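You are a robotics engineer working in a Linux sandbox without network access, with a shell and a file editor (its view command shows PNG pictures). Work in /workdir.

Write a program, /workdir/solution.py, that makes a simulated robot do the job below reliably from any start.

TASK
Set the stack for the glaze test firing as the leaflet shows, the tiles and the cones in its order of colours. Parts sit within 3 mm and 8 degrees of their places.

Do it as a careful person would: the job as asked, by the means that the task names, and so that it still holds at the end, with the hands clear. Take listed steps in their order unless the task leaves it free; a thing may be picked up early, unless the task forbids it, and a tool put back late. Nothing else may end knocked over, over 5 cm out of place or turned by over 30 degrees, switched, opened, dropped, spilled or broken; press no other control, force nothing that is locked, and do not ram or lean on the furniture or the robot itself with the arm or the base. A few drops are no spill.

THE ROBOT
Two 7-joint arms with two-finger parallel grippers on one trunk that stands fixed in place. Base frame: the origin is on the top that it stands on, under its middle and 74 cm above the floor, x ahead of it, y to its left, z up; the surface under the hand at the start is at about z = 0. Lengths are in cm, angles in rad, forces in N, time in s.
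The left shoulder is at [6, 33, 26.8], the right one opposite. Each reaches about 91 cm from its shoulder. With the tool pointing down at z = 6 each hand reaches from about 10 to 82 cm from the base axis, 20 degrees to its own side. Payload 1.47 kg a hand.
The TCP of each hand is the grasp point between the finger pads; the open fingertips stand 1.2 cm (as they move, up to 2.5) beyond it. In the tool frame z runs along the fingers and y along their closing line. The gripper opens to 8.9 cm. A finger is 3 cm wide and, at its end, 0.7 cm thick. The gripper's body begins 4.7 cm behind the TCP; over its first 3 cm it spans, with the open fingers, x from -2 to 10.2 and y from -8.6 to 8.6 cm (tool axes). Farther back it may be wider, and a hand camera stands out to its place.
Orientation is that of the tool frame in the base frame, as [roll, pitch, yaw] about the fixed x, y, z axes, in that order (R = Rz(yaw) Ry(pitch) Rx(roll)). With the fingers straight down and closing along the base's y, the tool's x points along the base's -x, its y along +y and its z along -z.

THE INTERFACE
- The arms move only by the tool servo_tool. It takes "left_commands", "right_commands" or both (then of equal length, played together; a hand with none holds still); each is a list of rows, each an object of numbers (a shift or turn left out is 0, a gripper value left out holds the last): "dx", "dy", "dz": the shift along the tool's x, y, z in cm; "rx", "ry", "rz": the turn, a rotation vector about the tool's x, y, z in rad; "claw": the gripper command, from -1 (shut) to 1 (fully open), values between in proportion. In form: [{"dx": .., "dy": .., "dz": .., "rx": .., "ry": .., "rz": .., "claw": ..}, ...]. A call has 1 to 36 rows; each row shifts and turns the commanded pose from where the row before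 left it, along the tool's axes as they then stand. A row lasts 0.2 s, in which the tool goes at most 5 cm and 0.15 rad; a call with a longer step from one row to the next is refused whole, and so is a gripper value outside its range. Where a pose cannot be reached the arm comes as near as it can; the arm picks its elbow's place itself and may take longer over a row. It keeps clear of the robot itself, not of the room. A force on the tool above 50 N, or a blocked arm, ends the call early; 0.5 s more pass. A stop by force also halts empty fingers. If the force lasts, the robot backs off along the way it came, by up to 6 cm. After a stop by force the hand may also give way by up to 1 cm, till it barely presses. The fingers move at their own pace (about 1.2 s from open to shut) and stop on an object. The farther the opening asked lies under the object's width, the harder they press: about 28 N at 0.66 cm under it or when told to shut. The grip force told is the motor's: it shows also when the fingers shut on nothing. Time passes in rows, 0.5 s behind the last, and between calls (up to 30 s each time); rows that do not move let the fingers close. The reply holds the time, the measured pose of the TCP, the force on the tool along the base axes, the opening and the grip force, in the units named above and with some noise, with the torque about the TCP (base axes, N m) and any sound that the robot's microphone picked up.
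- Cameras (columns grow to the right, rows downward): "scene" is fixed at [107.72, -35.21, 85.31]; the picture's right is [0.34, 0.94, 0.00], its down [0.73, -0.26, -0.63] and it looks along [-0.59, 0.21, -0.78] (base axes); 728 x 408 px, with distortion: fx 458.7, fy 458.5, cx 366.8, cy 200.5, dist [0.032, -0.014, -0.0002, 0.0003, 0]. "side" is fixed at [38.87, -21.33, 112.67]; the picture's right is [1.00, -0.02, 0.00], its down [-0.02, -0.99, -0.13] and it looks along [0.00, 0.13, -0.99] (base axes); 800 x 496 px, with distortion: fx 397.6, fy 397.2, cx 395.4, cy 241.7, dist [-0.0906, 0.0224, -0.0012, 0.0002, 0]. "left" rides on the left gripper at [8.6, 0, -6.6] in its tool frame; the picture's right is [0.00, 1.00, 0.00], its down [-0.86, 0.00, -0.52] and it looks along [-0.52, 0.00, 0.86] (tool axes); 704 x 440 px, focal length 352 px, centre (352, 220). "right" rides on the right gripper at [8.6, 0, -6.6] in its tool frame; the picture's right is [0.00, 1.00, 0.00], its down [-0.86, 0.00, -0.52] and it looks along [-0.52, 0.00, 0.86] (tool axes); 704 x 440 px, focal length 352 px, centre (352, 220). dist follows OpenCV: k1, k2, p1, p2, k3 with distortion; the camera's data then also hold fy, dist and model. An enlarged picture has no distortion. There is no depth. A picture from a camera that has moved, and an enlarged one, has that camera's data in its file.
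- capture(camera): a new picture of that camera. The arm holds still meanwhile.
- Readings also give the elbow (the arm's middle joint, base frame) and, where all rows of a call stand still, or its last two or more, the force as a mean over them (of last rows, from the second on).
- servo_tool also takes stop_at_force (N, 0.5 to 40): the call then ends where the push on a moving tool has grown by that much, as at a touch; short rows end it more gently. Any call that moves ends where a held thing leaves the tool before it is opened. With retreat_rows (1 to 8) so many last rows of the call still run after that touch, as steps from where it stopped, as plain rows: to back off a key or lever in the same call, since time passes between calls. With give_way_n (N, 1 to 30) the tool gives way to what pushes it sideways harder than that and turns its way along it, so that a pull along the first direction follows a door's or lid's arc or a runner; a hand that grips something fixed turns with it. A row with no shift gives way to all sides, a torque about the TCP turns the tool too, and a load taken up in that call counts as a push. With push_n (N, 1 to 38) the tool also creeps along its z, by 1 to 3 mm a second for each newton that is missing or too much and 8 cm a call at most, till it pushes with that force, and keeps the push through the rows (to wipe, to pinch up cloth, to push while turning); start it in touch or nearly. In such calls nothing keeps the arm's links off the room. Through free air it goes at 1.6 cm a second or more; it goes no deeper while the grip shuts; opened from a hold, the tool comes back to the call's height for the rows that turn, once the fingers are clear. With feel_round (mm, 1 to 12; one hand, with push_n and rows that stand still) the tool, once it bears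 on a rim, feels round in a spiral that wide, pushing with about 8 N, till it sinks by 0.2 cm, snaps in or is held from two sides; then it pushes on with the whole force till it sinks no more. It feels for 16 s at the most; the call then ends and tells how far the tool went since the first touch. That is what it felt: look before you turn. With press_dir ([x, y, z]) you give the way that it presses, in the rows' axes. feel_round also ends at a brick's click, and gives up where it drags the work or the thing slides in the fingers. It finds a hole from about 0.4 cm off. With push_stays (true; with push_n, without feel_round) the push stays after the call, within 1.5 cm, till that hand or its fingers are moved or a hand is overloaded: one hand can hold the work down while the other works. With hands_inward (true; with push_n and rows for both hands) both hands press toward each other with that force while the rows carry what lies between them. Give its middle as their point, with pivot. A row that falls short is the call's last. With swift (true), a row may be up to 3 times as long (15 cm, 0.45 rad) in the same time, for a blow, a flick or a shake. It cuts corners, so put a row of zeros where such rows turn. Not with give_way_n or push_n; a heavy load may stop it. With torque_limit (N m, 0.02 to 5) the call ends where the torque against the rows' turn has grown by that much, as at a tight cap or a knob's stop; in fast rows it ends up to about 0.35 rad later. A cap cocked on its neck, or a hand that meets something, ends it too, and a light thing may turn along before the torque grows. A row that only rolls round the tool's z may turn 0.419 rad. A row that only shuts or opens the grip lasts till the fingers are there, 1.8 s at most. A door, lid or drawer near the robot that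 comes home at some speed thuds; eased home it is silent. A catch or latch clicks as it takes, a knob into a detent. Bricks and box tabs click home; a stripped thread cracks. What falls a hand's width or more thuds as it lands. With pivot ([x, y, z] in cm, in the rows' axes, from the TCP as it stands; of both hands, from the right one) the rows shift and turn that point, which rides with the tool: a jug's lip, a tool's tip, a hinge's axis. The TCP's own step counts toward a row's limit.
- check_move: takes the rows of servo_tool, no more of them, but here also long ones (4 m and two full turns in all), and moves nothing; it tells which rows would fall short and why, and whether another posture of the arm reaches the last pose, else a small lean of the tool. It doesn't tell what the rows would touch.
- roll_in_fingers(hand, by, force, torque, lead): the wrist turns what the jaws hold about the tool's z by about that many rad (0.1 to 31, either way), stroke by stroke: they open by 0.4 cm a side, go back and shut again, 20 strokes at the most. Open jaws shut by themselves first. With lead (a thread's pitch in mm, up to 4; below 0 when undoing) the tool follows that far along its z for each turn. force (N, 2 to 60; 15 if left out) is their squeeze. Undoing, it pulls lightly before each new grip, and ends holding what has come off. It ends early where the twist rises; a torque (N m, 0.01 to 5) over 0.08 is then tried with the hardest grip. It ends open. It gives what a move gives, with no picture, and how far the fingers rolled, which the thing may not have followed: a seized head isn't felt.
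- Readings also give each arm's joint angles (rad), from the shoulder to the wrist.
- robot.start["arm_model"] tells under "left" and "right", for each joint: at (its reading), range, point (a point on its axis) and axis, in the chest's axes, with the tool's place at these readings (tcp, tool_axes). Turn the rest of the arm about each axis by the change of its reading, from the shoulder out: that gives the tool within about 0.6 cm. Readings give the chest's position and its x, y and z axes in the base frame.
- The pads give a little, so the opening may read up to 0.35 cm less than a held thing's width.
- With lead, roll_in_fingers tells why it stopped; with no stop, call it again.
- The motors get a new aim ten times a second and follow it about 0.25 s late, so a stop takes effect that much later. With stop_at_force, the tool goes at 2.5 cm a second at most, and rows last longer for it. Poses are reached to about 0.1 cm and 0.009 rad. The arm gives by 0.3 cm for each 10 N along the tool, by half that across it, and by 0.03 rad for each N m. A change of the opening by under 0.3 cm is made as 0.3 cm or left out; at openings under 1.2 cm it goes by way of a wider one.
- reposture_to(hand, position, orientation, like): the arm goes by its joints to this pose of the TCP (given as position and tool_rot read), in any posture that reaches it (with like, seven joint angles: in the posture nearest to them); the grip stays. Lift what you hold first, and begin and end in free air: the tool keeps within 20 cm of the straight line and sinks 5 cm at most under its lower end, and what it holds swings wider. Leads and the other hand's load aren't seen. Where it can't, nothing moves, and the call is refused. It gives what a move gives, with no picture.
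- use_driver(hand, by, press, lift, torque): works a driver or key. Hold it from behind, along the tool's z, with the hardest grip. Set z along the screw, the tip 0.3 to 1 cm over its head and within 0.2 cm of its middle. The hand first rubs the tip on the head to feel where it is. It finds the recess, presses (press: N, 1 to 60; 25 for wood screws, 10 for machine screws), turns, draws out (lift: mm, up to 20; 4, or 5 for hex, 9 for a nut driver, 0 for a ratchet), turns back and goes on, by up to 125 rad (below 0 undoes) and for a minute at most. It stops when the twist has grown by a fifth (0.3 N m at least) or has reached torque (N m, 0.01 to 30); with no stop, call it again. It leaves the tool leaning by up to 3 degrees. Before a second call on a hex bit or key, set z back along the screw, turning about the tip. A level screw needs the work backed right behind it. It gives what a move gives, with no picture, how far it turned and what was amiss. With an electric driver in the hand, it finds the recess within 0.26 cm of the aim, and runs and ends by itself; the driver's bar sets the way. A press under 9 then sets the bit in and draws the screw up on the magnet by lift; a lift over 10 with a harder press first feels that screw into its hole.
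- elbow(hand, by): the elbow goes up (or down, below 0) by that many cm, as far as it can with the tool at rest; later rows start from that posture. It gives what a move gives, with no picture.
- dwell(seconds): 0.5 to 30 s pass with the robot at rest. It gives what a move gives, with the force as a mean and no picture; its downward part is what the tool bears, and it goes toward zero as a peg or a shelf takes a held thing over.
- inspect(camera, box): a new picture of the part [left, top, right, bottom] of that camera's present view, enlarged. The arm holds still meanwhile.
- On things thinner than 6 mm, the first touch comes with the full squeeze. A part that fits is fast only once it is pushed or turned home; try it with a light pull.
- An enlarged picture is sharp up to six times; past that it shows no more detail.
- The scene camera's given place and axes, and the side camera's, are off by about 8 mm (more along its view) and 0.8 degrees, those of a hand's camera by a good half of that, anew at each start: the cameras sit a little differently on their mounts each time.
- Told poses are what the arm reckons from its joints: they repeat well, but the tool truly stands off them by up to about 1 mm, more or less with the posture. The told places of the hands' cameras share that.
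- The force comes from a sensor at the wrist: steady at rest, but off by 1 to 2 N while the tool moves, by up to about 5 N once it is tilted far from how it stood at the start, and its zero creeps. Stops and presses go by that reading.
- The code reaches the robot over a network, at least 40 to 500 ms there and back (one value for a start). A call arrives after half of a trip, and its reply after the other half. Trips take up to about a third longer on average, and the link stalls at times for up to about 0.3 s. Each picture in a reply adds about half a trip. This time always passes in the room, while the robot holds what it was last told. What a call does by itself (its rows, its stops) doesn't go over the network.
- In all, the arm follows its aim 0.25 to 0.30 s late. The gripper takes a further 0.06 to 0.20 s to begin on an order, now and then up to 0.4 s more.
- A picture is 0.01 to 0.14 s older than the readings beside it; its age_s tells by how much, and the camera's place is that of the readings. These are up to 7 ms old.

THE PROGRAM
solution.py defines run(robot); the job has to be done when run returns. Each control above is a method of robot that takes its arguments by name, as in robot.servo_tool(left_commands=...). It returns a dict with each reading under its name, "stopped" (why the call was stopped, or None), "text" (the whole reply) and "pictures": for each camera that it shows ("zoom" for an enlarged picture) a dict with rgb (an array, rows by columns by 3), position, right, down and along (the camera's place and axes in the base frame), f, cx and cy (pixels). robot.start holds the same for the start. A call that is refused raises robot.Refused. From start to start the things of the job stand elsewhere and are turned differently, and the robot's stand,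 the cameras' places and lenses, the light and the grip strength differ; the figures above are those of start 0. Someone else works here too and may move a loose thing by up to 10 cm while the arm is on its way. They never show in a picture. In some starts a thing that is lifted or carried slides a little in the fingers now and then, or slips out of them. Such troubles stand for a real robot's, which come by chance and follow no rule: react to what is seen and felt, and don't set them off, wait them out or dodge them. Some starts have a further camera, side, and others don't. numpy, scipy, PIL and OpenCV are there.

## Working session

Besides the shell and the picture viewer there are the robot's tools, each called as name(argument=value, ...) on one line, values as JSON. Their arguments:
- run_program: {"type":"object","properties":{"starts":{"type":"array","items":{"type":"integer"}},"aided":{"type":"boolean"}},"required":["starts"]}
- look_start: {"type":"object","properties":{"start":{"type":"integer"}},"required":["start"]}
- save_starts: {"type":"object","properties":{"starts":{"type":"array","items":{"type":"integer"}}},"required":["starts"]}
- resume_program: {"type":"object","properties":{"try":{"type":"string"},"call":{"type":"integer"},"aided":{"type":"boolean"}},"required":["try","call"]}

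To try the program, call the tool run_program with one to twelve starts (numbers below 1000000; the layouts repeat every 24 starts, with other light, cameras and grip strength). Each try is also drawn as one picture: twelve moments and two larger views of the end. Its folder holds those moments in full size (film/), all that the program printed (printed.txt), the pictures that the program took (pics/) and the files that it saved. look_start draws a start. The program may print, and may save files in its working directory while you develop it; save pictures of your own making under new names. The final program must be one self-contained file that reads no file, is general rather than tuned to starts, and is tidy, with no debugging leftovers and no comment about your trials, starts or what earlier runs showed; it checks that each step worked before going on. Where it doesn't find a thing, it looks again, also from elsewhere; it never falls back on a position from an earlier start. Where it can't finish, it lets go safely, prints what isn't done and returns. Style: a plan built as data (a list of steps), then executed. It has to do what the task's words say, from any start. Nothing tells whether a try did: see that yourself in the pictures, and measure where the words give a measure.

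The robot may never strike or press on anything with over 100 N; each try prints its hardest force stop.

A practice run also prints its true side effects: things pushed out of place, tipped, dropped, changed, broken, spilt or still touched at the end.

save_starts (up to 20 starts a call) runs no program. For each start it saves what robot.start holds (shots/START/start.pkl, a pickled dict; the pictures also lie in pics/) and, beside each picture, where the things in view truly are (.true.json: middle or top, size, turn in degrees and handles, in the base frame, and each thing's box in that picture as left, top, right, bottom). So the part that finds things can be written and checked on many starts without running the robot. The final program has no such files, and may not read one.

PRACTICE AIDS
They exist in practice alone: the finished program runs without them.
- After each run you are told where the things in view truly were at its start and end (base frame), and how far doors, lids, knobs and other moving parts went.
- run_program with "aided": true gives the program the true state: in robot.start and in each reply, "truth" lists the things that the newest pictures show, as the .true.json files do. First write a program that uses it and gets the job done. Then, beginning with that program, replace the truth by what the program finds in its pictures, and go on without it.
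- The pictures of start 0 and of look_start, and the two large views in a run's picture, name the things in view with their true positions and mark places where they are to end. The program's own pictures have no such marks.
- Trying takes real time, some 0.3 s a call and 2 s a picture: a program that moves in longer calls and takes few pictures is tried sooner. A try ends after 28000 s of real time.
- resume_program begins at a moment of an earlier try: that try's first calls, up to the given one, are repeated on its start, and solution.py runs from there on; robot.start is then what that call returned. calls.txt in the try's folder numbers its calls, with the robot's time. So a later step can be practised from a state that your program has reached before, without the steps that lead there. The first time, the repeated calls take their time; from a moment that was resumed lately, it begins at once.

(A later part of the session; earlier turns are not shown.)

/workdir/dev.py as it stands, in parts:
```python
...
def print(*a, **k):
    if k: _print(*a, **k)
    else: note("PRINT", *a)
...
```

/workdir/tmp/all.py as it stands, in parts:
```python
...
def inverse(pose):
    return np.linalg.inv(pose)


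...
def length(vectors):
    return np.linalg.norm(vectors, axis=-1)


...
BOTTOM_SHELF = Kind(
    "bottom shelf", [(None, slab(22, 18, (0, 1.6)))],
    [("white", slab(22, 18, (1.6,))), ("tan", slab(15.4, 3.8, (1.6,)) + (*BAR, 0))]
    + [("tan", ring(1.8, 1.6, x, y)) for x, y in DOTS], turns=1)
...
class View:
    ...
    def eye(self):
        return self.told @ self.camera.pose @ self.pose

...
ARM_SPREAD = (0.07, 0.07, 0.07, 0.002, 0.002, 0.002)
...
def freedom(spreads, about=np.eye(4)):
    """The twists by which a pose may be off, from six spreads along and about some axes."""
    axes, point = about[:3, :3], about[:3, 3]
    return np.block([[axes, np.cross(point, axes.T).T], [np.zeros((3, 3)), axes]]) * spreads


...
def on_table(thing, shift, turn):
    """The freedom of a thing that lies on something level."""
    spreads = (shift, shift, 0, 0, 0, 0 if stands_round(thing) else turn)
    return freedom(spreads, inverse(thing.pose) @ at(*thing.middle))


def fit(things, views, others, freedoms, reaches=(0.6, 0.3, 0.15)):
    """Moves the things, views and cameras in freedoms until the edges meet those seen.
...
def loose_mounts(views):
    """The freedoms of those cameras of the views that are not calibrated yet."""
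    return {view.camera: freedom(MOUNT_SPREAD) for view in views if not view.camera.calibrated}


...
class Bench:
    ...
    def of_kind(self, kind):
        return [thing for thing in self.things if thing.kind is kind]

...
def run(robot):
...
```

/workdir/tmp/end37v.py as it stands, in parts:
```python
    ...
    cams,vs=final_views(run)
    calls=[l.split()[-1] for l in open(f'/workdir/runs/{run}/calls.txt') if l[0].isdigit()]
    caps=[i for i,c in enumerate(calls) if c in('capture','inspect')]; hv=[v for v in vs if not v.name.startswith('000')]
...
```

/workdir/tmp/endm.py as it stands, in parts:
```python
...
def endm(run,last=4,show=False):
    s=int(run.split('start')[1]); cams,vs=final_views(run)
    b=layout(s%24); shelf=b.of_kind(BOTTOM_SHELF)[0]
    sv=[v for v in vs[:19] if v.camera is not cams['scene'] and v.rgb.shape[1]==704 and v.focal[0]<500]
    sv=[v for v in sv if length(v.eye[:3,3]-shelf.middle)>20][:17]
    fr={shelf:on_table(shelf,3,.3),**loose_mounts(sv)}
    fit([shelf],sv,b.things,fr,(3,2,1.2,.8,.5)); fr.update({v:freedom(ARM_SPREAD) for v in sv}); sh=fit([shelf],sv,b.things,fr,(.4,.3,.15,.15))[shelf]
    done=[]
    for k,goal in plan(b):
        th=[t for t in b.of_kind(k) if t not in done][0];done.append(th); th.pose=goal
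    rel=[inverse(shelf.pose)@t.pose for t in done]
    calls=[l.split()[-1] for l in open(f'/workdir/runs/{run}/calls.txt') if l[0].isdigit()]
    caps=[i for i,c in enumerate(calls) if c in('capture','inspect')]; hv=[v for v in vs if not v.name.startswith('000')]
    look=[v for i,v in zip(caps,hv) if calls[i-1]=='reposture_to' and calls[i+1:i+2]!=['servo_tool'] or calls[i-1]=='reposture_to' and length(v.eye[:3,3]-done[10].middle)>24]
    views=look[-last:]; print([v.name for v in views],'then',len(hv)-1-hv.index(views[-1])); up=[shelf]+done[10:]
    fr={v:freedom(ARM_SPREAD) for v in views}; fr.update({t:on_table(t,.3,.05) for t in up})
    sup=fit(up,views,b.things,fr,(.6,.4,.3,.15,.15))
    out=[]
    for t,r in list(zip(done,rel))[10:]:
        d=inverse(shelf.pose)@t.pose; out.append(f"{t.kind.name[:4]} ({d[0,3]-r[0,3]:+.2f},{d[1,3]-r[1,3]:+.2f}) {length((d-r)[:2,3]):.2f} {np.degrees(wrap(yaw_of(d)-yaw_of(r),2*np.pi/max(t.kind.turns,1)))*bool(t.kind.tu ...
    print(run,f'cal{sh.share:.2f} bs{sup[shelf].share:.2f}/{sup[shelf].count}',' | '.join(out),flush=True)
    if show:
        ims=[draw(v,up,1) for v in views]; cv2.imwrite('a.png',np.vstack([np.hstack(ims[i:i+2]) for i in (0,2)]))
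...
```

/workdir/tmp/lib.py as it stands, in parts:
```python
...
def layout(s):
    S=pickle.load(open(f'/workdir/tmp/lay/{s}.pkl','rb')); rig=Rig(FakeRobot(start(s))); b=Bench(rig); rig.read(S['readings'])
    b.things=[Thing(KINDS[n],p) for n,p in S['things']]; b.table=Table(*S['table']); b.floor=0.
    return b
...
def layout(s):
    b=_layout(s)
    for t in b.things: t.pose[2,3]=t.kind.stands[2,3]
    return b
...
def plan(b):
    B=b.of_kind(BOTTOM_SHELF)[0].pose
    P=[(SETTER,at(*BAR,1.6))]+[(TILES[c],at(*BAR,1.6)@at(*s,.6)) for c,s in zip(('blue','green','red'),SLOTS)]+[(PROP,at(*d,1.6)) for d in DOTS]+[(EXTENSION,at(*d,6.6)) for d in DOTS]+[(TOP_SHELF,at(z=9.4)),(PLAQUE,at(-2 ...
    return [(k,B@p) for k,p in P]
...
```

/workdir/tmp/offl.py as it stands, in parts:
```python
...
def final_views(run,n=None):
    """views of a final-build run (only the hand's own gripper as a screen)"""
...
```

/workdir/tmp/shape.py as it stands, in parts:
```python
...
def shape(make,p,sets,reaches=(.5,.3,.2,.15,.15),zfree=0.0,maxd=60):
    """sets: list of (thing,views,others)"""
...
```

View /workdir/tmp/a.png

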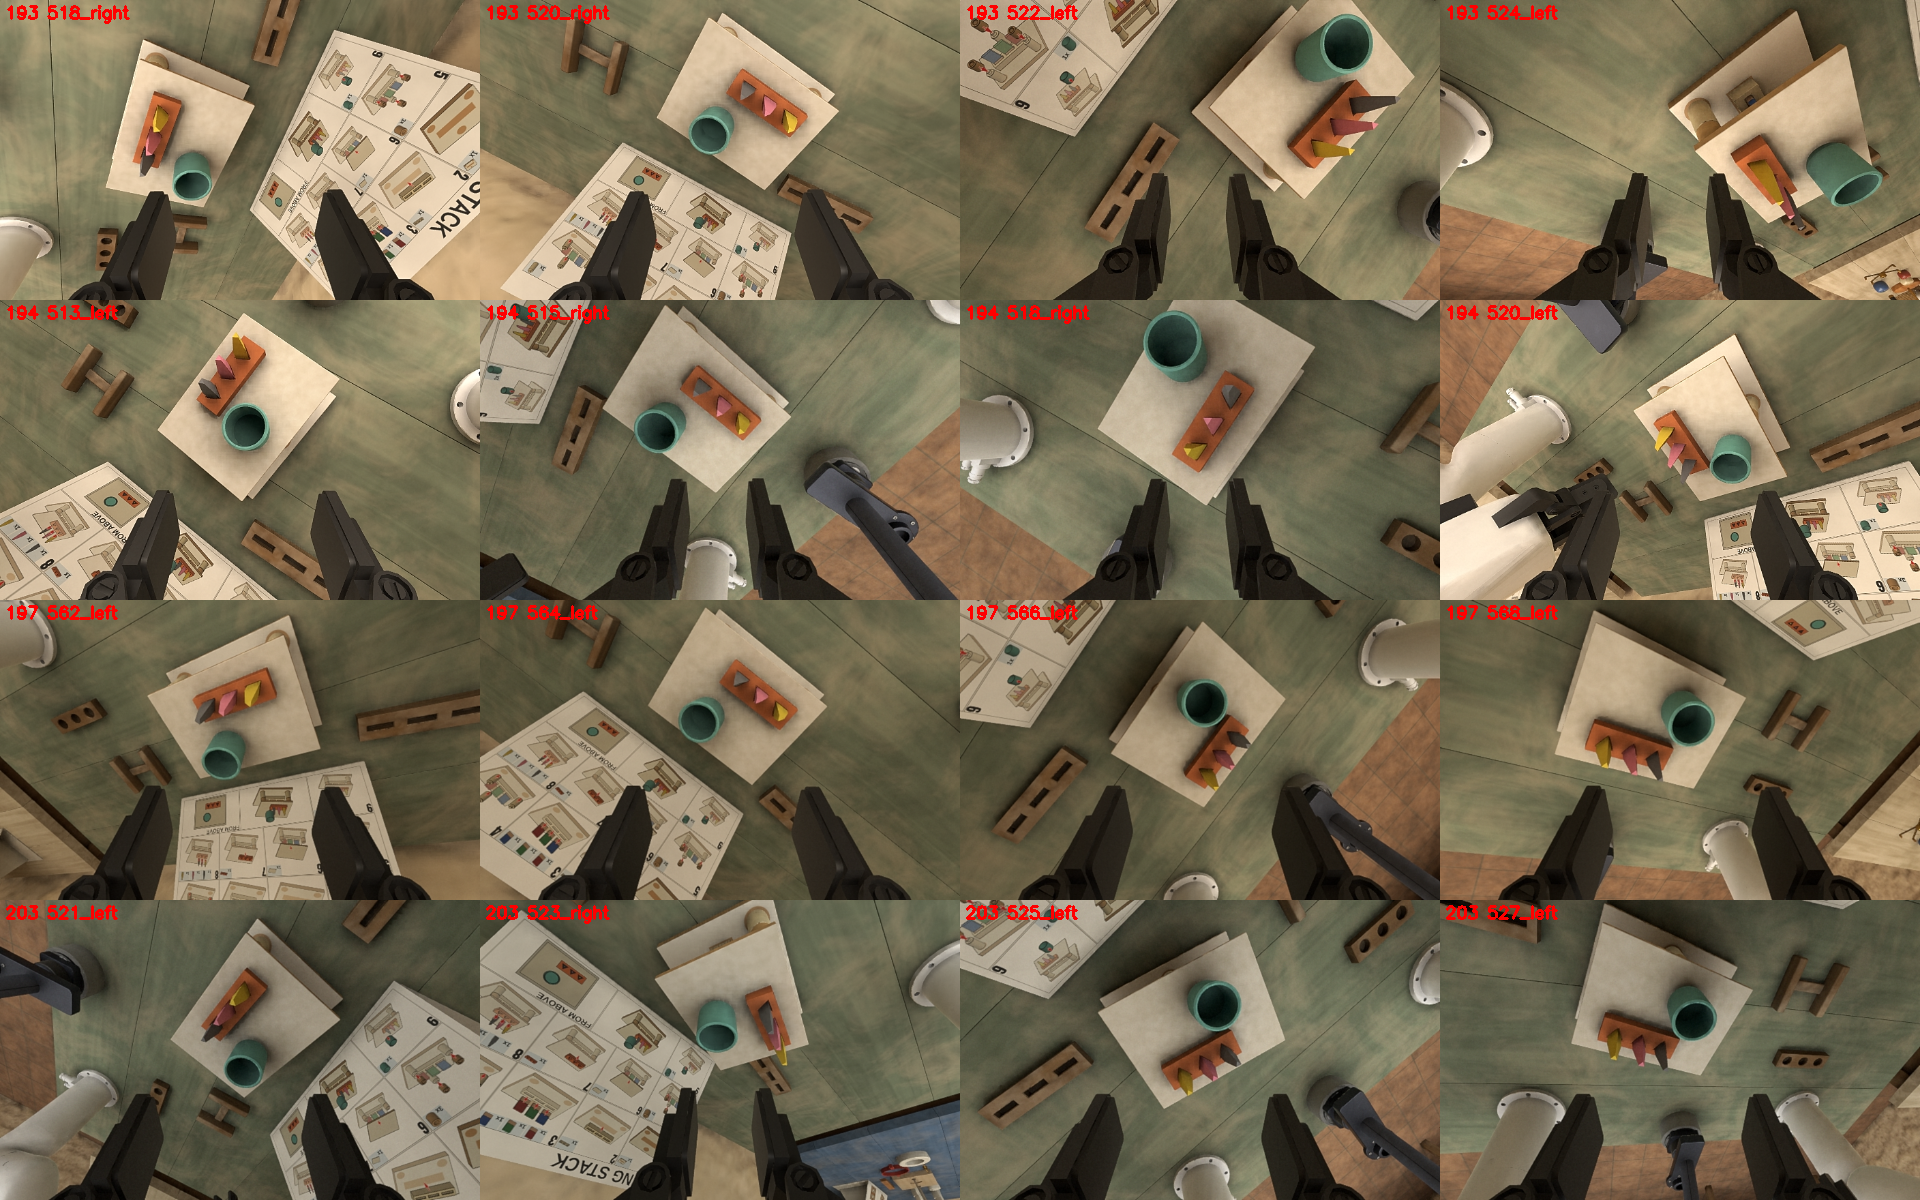

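View /workdir/tmp/b.png

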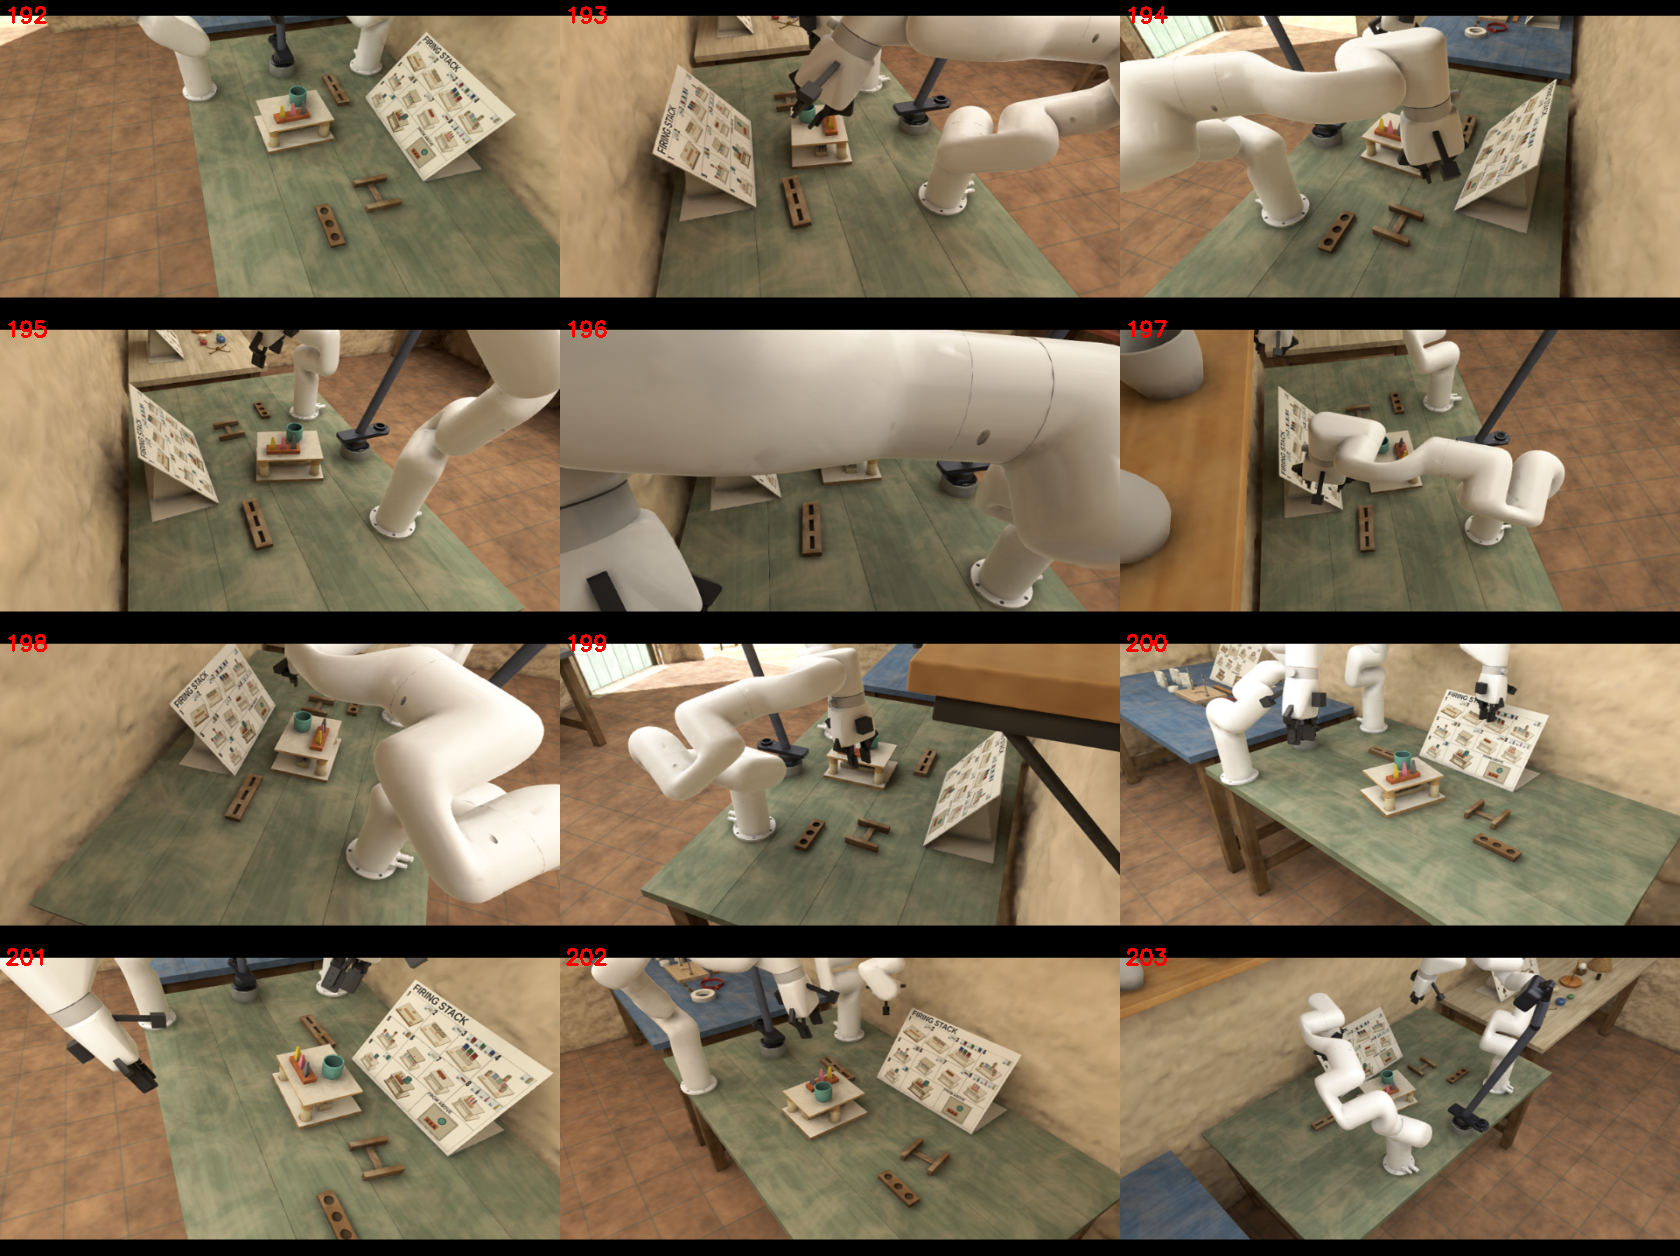

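```bash
cd /workdir/tmp && cat offl.py | head -60; grep -n "^def fit\b" -A22 ../src/45_fit.py | head -60; grep -n "def plan" -A32 ../src/*.py | head -60
```

```text
from lib import *
def final_views(run,n=None):
    """views of a final-build run (only the hand's own gripper as a screen)"""
    files=sorted(glob.glob(f'/workdir/runs/{run}/pics/*.json'),key=lambda f:int(f.split('/')[-1].split('_')[0]))
    cams={n:Camera() for n in ('scene','left','right')}; out=[]; last=None
    for f in files[:n]:
        name=f.split('_')[-1][:-5]
        if name=='side': continue
        p=json.load(open(f)); p['rgb']=cv2.imread(f[:-5]+'.png')[...,::-1].copy()
        if name=='zoom': name=last
        last=name
        told=frame(np.c_[p['right'],p['down'],p['along']],p['position'])
        S=list(MAST)
        if name!='scene': S+=[s.moved(told@inverse(HAND_CAMERA)) for s in finger_solids(8.9)+HAND_SOLIDS[:2]]
        sc=Screens(S); v=View(p,cams[name],sc,sc); v.name=f.split('/')[-1][:-5]; out.append(v)
    for c in cams.values(): c.balance([v for v in out[:19] if v.camera is c])
    return cams,out
95:def fit(things, views, others, freedoms, reaches=(0.6, 0.3, 0.15)):
96-    """Moves the things, views and cameras in freedoms until the edges meet those seen.
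97-
98-    The edges are sought within each of the reaches in turn. Returns each thing's support.
99-    """
100-    slots = {block: slice(6 * n, 6 * n + 6) for n, block in enumerate(freedoms)}
101-    state, support = np.zeros(6 * len(slots)), {}
102-    for reach in reaches:
103-        rows, misses, weights, scales, owners = [np.zeros((0, len(state)))], [[]], [[]], [[]], []
104-        for thing in things:
105-            rest = [other for other in dict.fromkeys([*things, *others]) if other is not thing]
106-            white = [other for other in rest if other.kind in (BOTTOM_SHELF, LEAFLET)]
107-            screens = Screens(solids_of(rest), backdrops=solids_of(white * (thing.kind is TOP_SHELF)))
108-            for view in views:
109-                index, points, normals, colours, _ = edges_in_view(view, thing, screens)
110-                if len(index) < 3:
111-                    continue
112-                pixels, depth = view.project(points)
113-                size = depth / view.focal[0]
114-                miss, clear = trace(view, pixels, normals, colours, max(2.5, reach / np.median(size)))
115-                local = apply(inverse(view.eye), points)
116-                pull = np.c_[normals, -np.sum(normals * local[:, :2], axis=1) / depth]
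117-                own = pull @ view.eye[:3, :3].T @ thing.pose[:3, :3]
```

```bash
cd /workdir/tmp && cat > lowm.py <<'EOF'
"""lower level of a final-build run, measured from the pictures taken before the top shelf went on"""
from offl import *
def lowm(run):
    s=int(run.split('start')[1]); cams,vs=final_views(run)
    b=layout(s%24); shelf=b.of_kind(BOTTOM_SHELF)[0]
    sv=[v for v in vs[:19] if v.camera is not cams['scene'] and v.rgb.shape[1]==704 and v.focal[0]<500]
    sv=[v for v in sv if length(v.eye[:3,3]-shelf.middle)>20][:17]
    fr={shelf:on_table(shelf,3,.3),**loose_mounts(sv)}
    fit([shelf],sv,b.things,fr,(3,2,1.2,.8,.5)); fr.update({v:freedom(ARM_SPREAD) for v in sv}); fit([shelf],sv,b.things,fr,(.4,.3,.15,.15))
    done=[]
    for k,goal in plan(b)[:10]:
        th=[t for t in b.of_kind(k) if t not in done][0];done.append(th); th.pose=goal
    rel=[inverse(shelf.pose)@t.pose for t in done]
    calls=[l.split()[-1] for l in open(f'/workdir/runs/{run}/calls.txt') if l[0].isdigit()]
    caps=[i for i,c in enumerate(calls) if c in('capture','inspect')]; hv=[v for v in vs if not v.name.startswith('000')]
    good=[]
    for i,v in zip(caps,hv):
        if v.camera is cams['scene'] or not .35<i/len(calls)<.8 or length(v.eye[:3,3]-shelf.middle)>50: continue
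        sup=fit(done,[v],b.things,{v:freedom(ARM_SPREAD)},(.25,))
        ext=[sup[t] for t in done[7:] if t in sup and sup[t].count>15]
        if len(ext)==3 and min(e.share for e in ext)>.6: good.append(v)
    views=good[-6:]
    if not views: print(run,'no view'); return None
    low=[shelf]+done; fr={v:freedom(ARM_SPREAD) for v in views}; fr.update({t:on_table(t,.3,.05) for t in low})
    sup=fit(low,views,b.things,fr,(.4,.3,.15,.15)); out=[]
    for t,r in zip(done,rel):
        d=inverse(shelf.pose)@t.pose; out.append(f"{t.kind.name[:4]} {length((d-r)[:2,3]):.2f} s{sup[t].share:.2f}")
    print(run,len(views),f'bs{sup[shelf].share:.2f}',' | '.join(out),flush=True)
    return views[-1]
ims=[]
for r in sys.argv[1:]:
    v=lowm(r)
    if v: im=cv2.resize(np.ascontiguousarray(v.rgb[:,:,::-1]).astype(np.uint8),(560,350)); cv2.putText(im,f'{r} {v.name}',(5,18),0,.55,(0,0,255),2); ims.append(im)
ims+=[ims[0]*0]*(-len(ims)%3)
cv2.imwrite('a.png',np.vstack([np.hstack(ims[i:i+3]) for i in range(0,len(ims),3)]))
EOF
timeout 560 python lowm.py 037_start193 037_start194 037_start197 037_start203 036_start183 036_start188 036_start181 036_start191 037_start199
```

```text
037_start193 4 bs0.89 sett 0.04 s0.71 | blue 0.06 s0.56 | gree 0.09 s0.68 | red  0.03 s0.77 | prop 0.04 s0.77 | prop 0.06 s0.80 | prop 0.17 s0.79 | exte 0.06 s0.90 | exte 0.05 s0.90 | exte 0.19 s0.81
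037_start194 3 bs0.95 sett 0.09 s0.81 | blue 0.03 s0.82 | gree 0.09 s0.81 | red  0.12 s0.78 | prop 0.10 s0.62 | prop 0.25 s0.71 | prop 0.34 s0.76 | exte 0.05 s0.93 | exte 0.06 s0.91 | exte 0.03 s0.88
037_start197 4 bs0.90 sett 0.06 s0.75 | blue 0.05 s0.73 | gree 0.06 s0.78 | red  0.04 s0.74 | prop 0.08 s0.82 | prop 0.06 s0.66 | prop 0.09 s0.76 | exte 0.14 s0.89 | exte 0.08 s0.90 | exte 0.10 s0.93
037_start203 1 bs0.88 sett 0.06 s0.76 | blue 0.13 s0.85 | gree 0.09 s0.81 | red  0.11 s0.84 | prop 0.14 s0.85 | prop 0.10 s0.00 | prop 0.14 s0.88 | exte 0.14 s0.80 | exte 0.14 s0.85 | exte 0.18 s0.77
036_start183 3 bs0.96 sett 0.06 s0.72 | blue 0.13 s0.80 | gree 0.12 s0.72 | red  0.06 s0.73 | prop 0.04 s0.85 | prop 0.09 s0.73 | prop 0.06 s0.77 | exte 0.09 s0.89 | exte 0.16 s0.88 | exte 0.06 s0.91
036_start188 2 bs0.92 sett 0.26 s0.71 | blue 0.03 s0.79 | gree 0.04 s0.88 | red  0.04 s0.74 | prop 0.09 s0.87 | prop 0.19 s0.74 | prop 0.09 s0.67 | exte 0.08 s0.91 | exte 0.21 s0.91 | exte 0.08 s0.90
036_start181 no view
036_start191 4 bs0.88 sett 0.07 s0.65 | blue 0.15 s0.75 | gree 0.06 s0.74 | red  0.04 s0.73 | prop 0.12 s0.74 | prop 0.22 s0.56 | prop 0.09 s0.65 | exte 0.15 s0.91 | exte 0.11 s0.93 | exte 0.13 s0.94
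037_start199 no view
```

View /workdir/tmp/a.png

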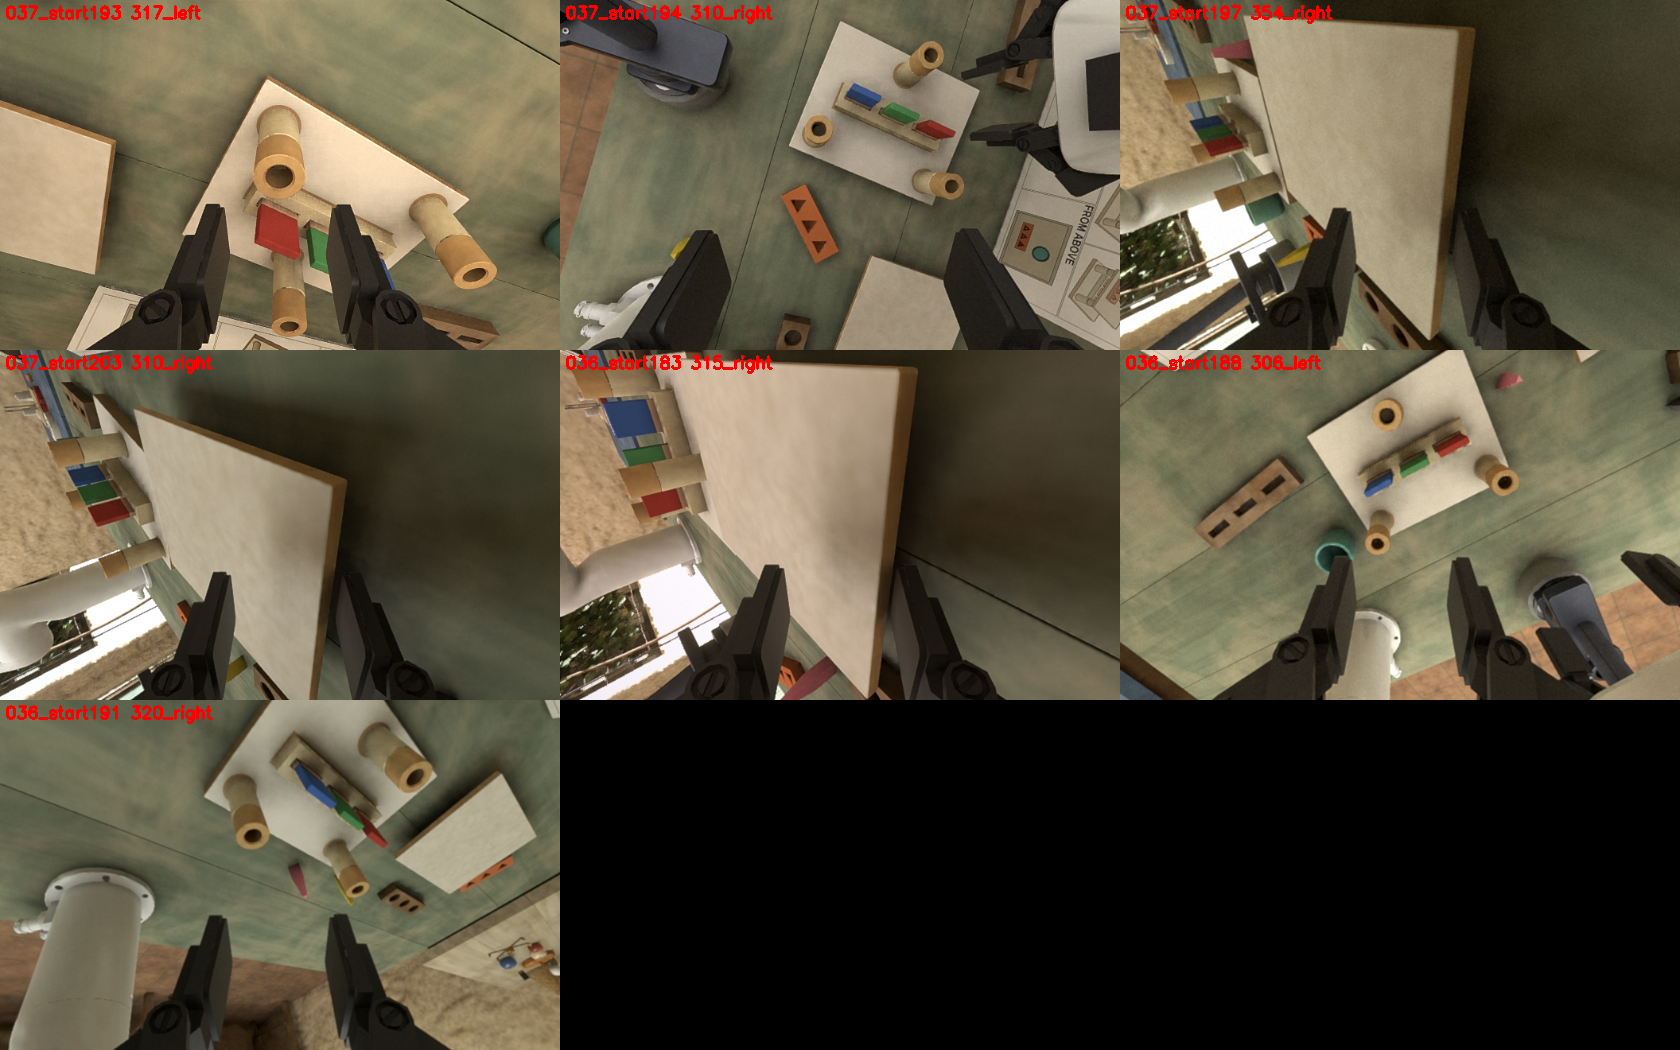

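```bash
cd /workdir && cmp solution.py tmp/final_v3.py && echo same && grep -nE "open\(|pickle|truth|imwrite|np\.save|np\.load|#D|TODO|debug|start [0-9]|run [0-9]|layout|trial" solution.py | head -30; grep -nE "^import|^from" solution.py; grep -c "print(" solution.py; sed -n 1,30p solution.py; tail -75 solution.py
```

```text
same
849:        trial = Thing(thing.kind, pivot @ at(yaw=turn) @ inverse(pivot) @ thing.pose)
850:        support = fit([trial], views, others, {trial: on_table(trial, 2, 0.5), **mounts}, reaches)
851:        results.append((support[trial].share - trust * (turn == np.pi), support[trial], trial.pose))
2158:        support, found = max(((settle(trial, views, others, 0.2), trial) for trial in (found, unmoved)),
2177:        here, there = (match(TOP_SHELF, trial.pose, grid(0.1, 1), views, screens, 0.3).max()
2178:                       for trial in (seen, rival))
2188:            trial = Thing(thing.kind, thing.pose @ at(shift))
2189:            support = fit_one(trial, views, others, on_table(trial, 0.2, 0.05), (0.4, 0.2, 0.15))
2190:            results.append((support.share - 0.04 * abs(shift), support, trial.pose))
2246:        def share(trial):
2247:            return fit_one(trial, views, others, spread, (1.2, 0.8, 0.5, 0.3, 0.15)).share
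2285:        trials = [(0, 0 * sliding, (0.15,))]
2286:        trials += [(drop, sliding, (0.8, 0.5, 0.3, 0.15, 0.15)) for drop in SLIDES]
2288:        for drop, spread, reaches in trials:
8:import contextlib
9:import copy
10:import functools
11:import itertools
12:from collections import namedtuple
14:import cv2
15:import numpy as np
16:from scipy.ndimage import gaussian_filter1d
17:from scipy.spatial import ConvexHull, cKDTree
18:from scipy.spatial.transform import Rotation
6
"""Sets the stack for the glaze test firing, as the leaflet shows it.

The hand cameras survey the table and are calibrated on the marked shelf. Each part is
then found again from close by, gripped, measured in the fingers, set down under a force
guard and checked in a last picture. Lengths are in cm, angles in rad; a pose is a 4 x 4
matrix in the base frame.
"""
import contextlib
import copy
import functools
import itertools
from collections import namedtuple

import cv2
import numpy as np
from scipy.ndimage import gaussian_filter1d
from scipy.spatial import ConvexHull, cKDTree
from scipy.spatial.transform import Rotation

HANDS = ("left", "right")


def other_hand(hand):
    return HANDS[hand == "left"]


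class Trouble(Exception):
    """A step did not go as planned."""


                    self.set(self.steps[step.base])
                elif self.miss(step) < self.tolerance(thing, nudges):
                    return
                elif thing.place and step.kind not in SINKS:
                    nudges += 1
                    self.nudge(step)
                else:
                    self.take(step)
            except Trouble as trouble:
                print(f"{step.name}: {trouble}.")
                troubles += 1
                if troubles > 7:
                    break
                if troubles % 3 == 0 and thing.kind is not TOP_SHELF:
                    self.destination = None
                self.recover(trouble)
        raise Stuck(f"the {step.name} could not be set")

    def check(self, check):
        """Measures the parts of some steps from all round, and sets those again that are off."""
        things = [self.parts[step.name] for step in check.steps]
        bases = dict.fromkeys([self.shelf, self.parts[check.steps[0].base]])
        supports = self.handler.gauge.look_round([*bases, *things], check.sides)
        for step, thing in zip(check.steps, things):
            if doubtful(supports[thing]):
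                self.recover(Lost(thing, "is not seen at its place"))
        for step in check.steps:
            self.set(step)

    def leave(self):
        """Takes both hands out from among the things, and then well away from the stack."""
        for hand in HANDS:
            self.handler.withdraw(hand)
        for hand in HANDS:
            self.bench.make_way(hand, self.shelf.middle + grid(12, 1) + (0, 0, 15))

    def let_go(self):
        """Sets down what the hands hold, and takes them clear of all things, as far as can be."""
        self.destination = None
        for hand in HANDS:
                if self.rig.loads[hand]:
                    self.deliver(hand)
                if self.rig.loads[hand]:
                    self.handler.lower(hand)
            self.leave()

    def do(self, step):
        if isinstance(step, Set):
            self.set(step)
        elif isinstance(step, Check):
            self.check(step)
        else:
            self.leave()


def run(robot):
    bench = Bench(Rig(robot))
    try:
        bench.survey()
        plan = make_plan(bench.read_order(TILES, DRAWN_TILES), bench.read_order(CONES, DRAWN_CONES))
    except Exception as failure:
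        print(f"Nothing is set: {failure}.")
        return
    job = Job(bench, plan)
    for number, step in enumerate(plan):
        try:
            job.do(step)
        except Exception as failure:
            job.let_go()
            print(f"Stopped: {failure}. Not done: {', '.join(step.name for step in plan[number:])}.")
            return
    print("The stack is set as the leaflet shows it.")
```

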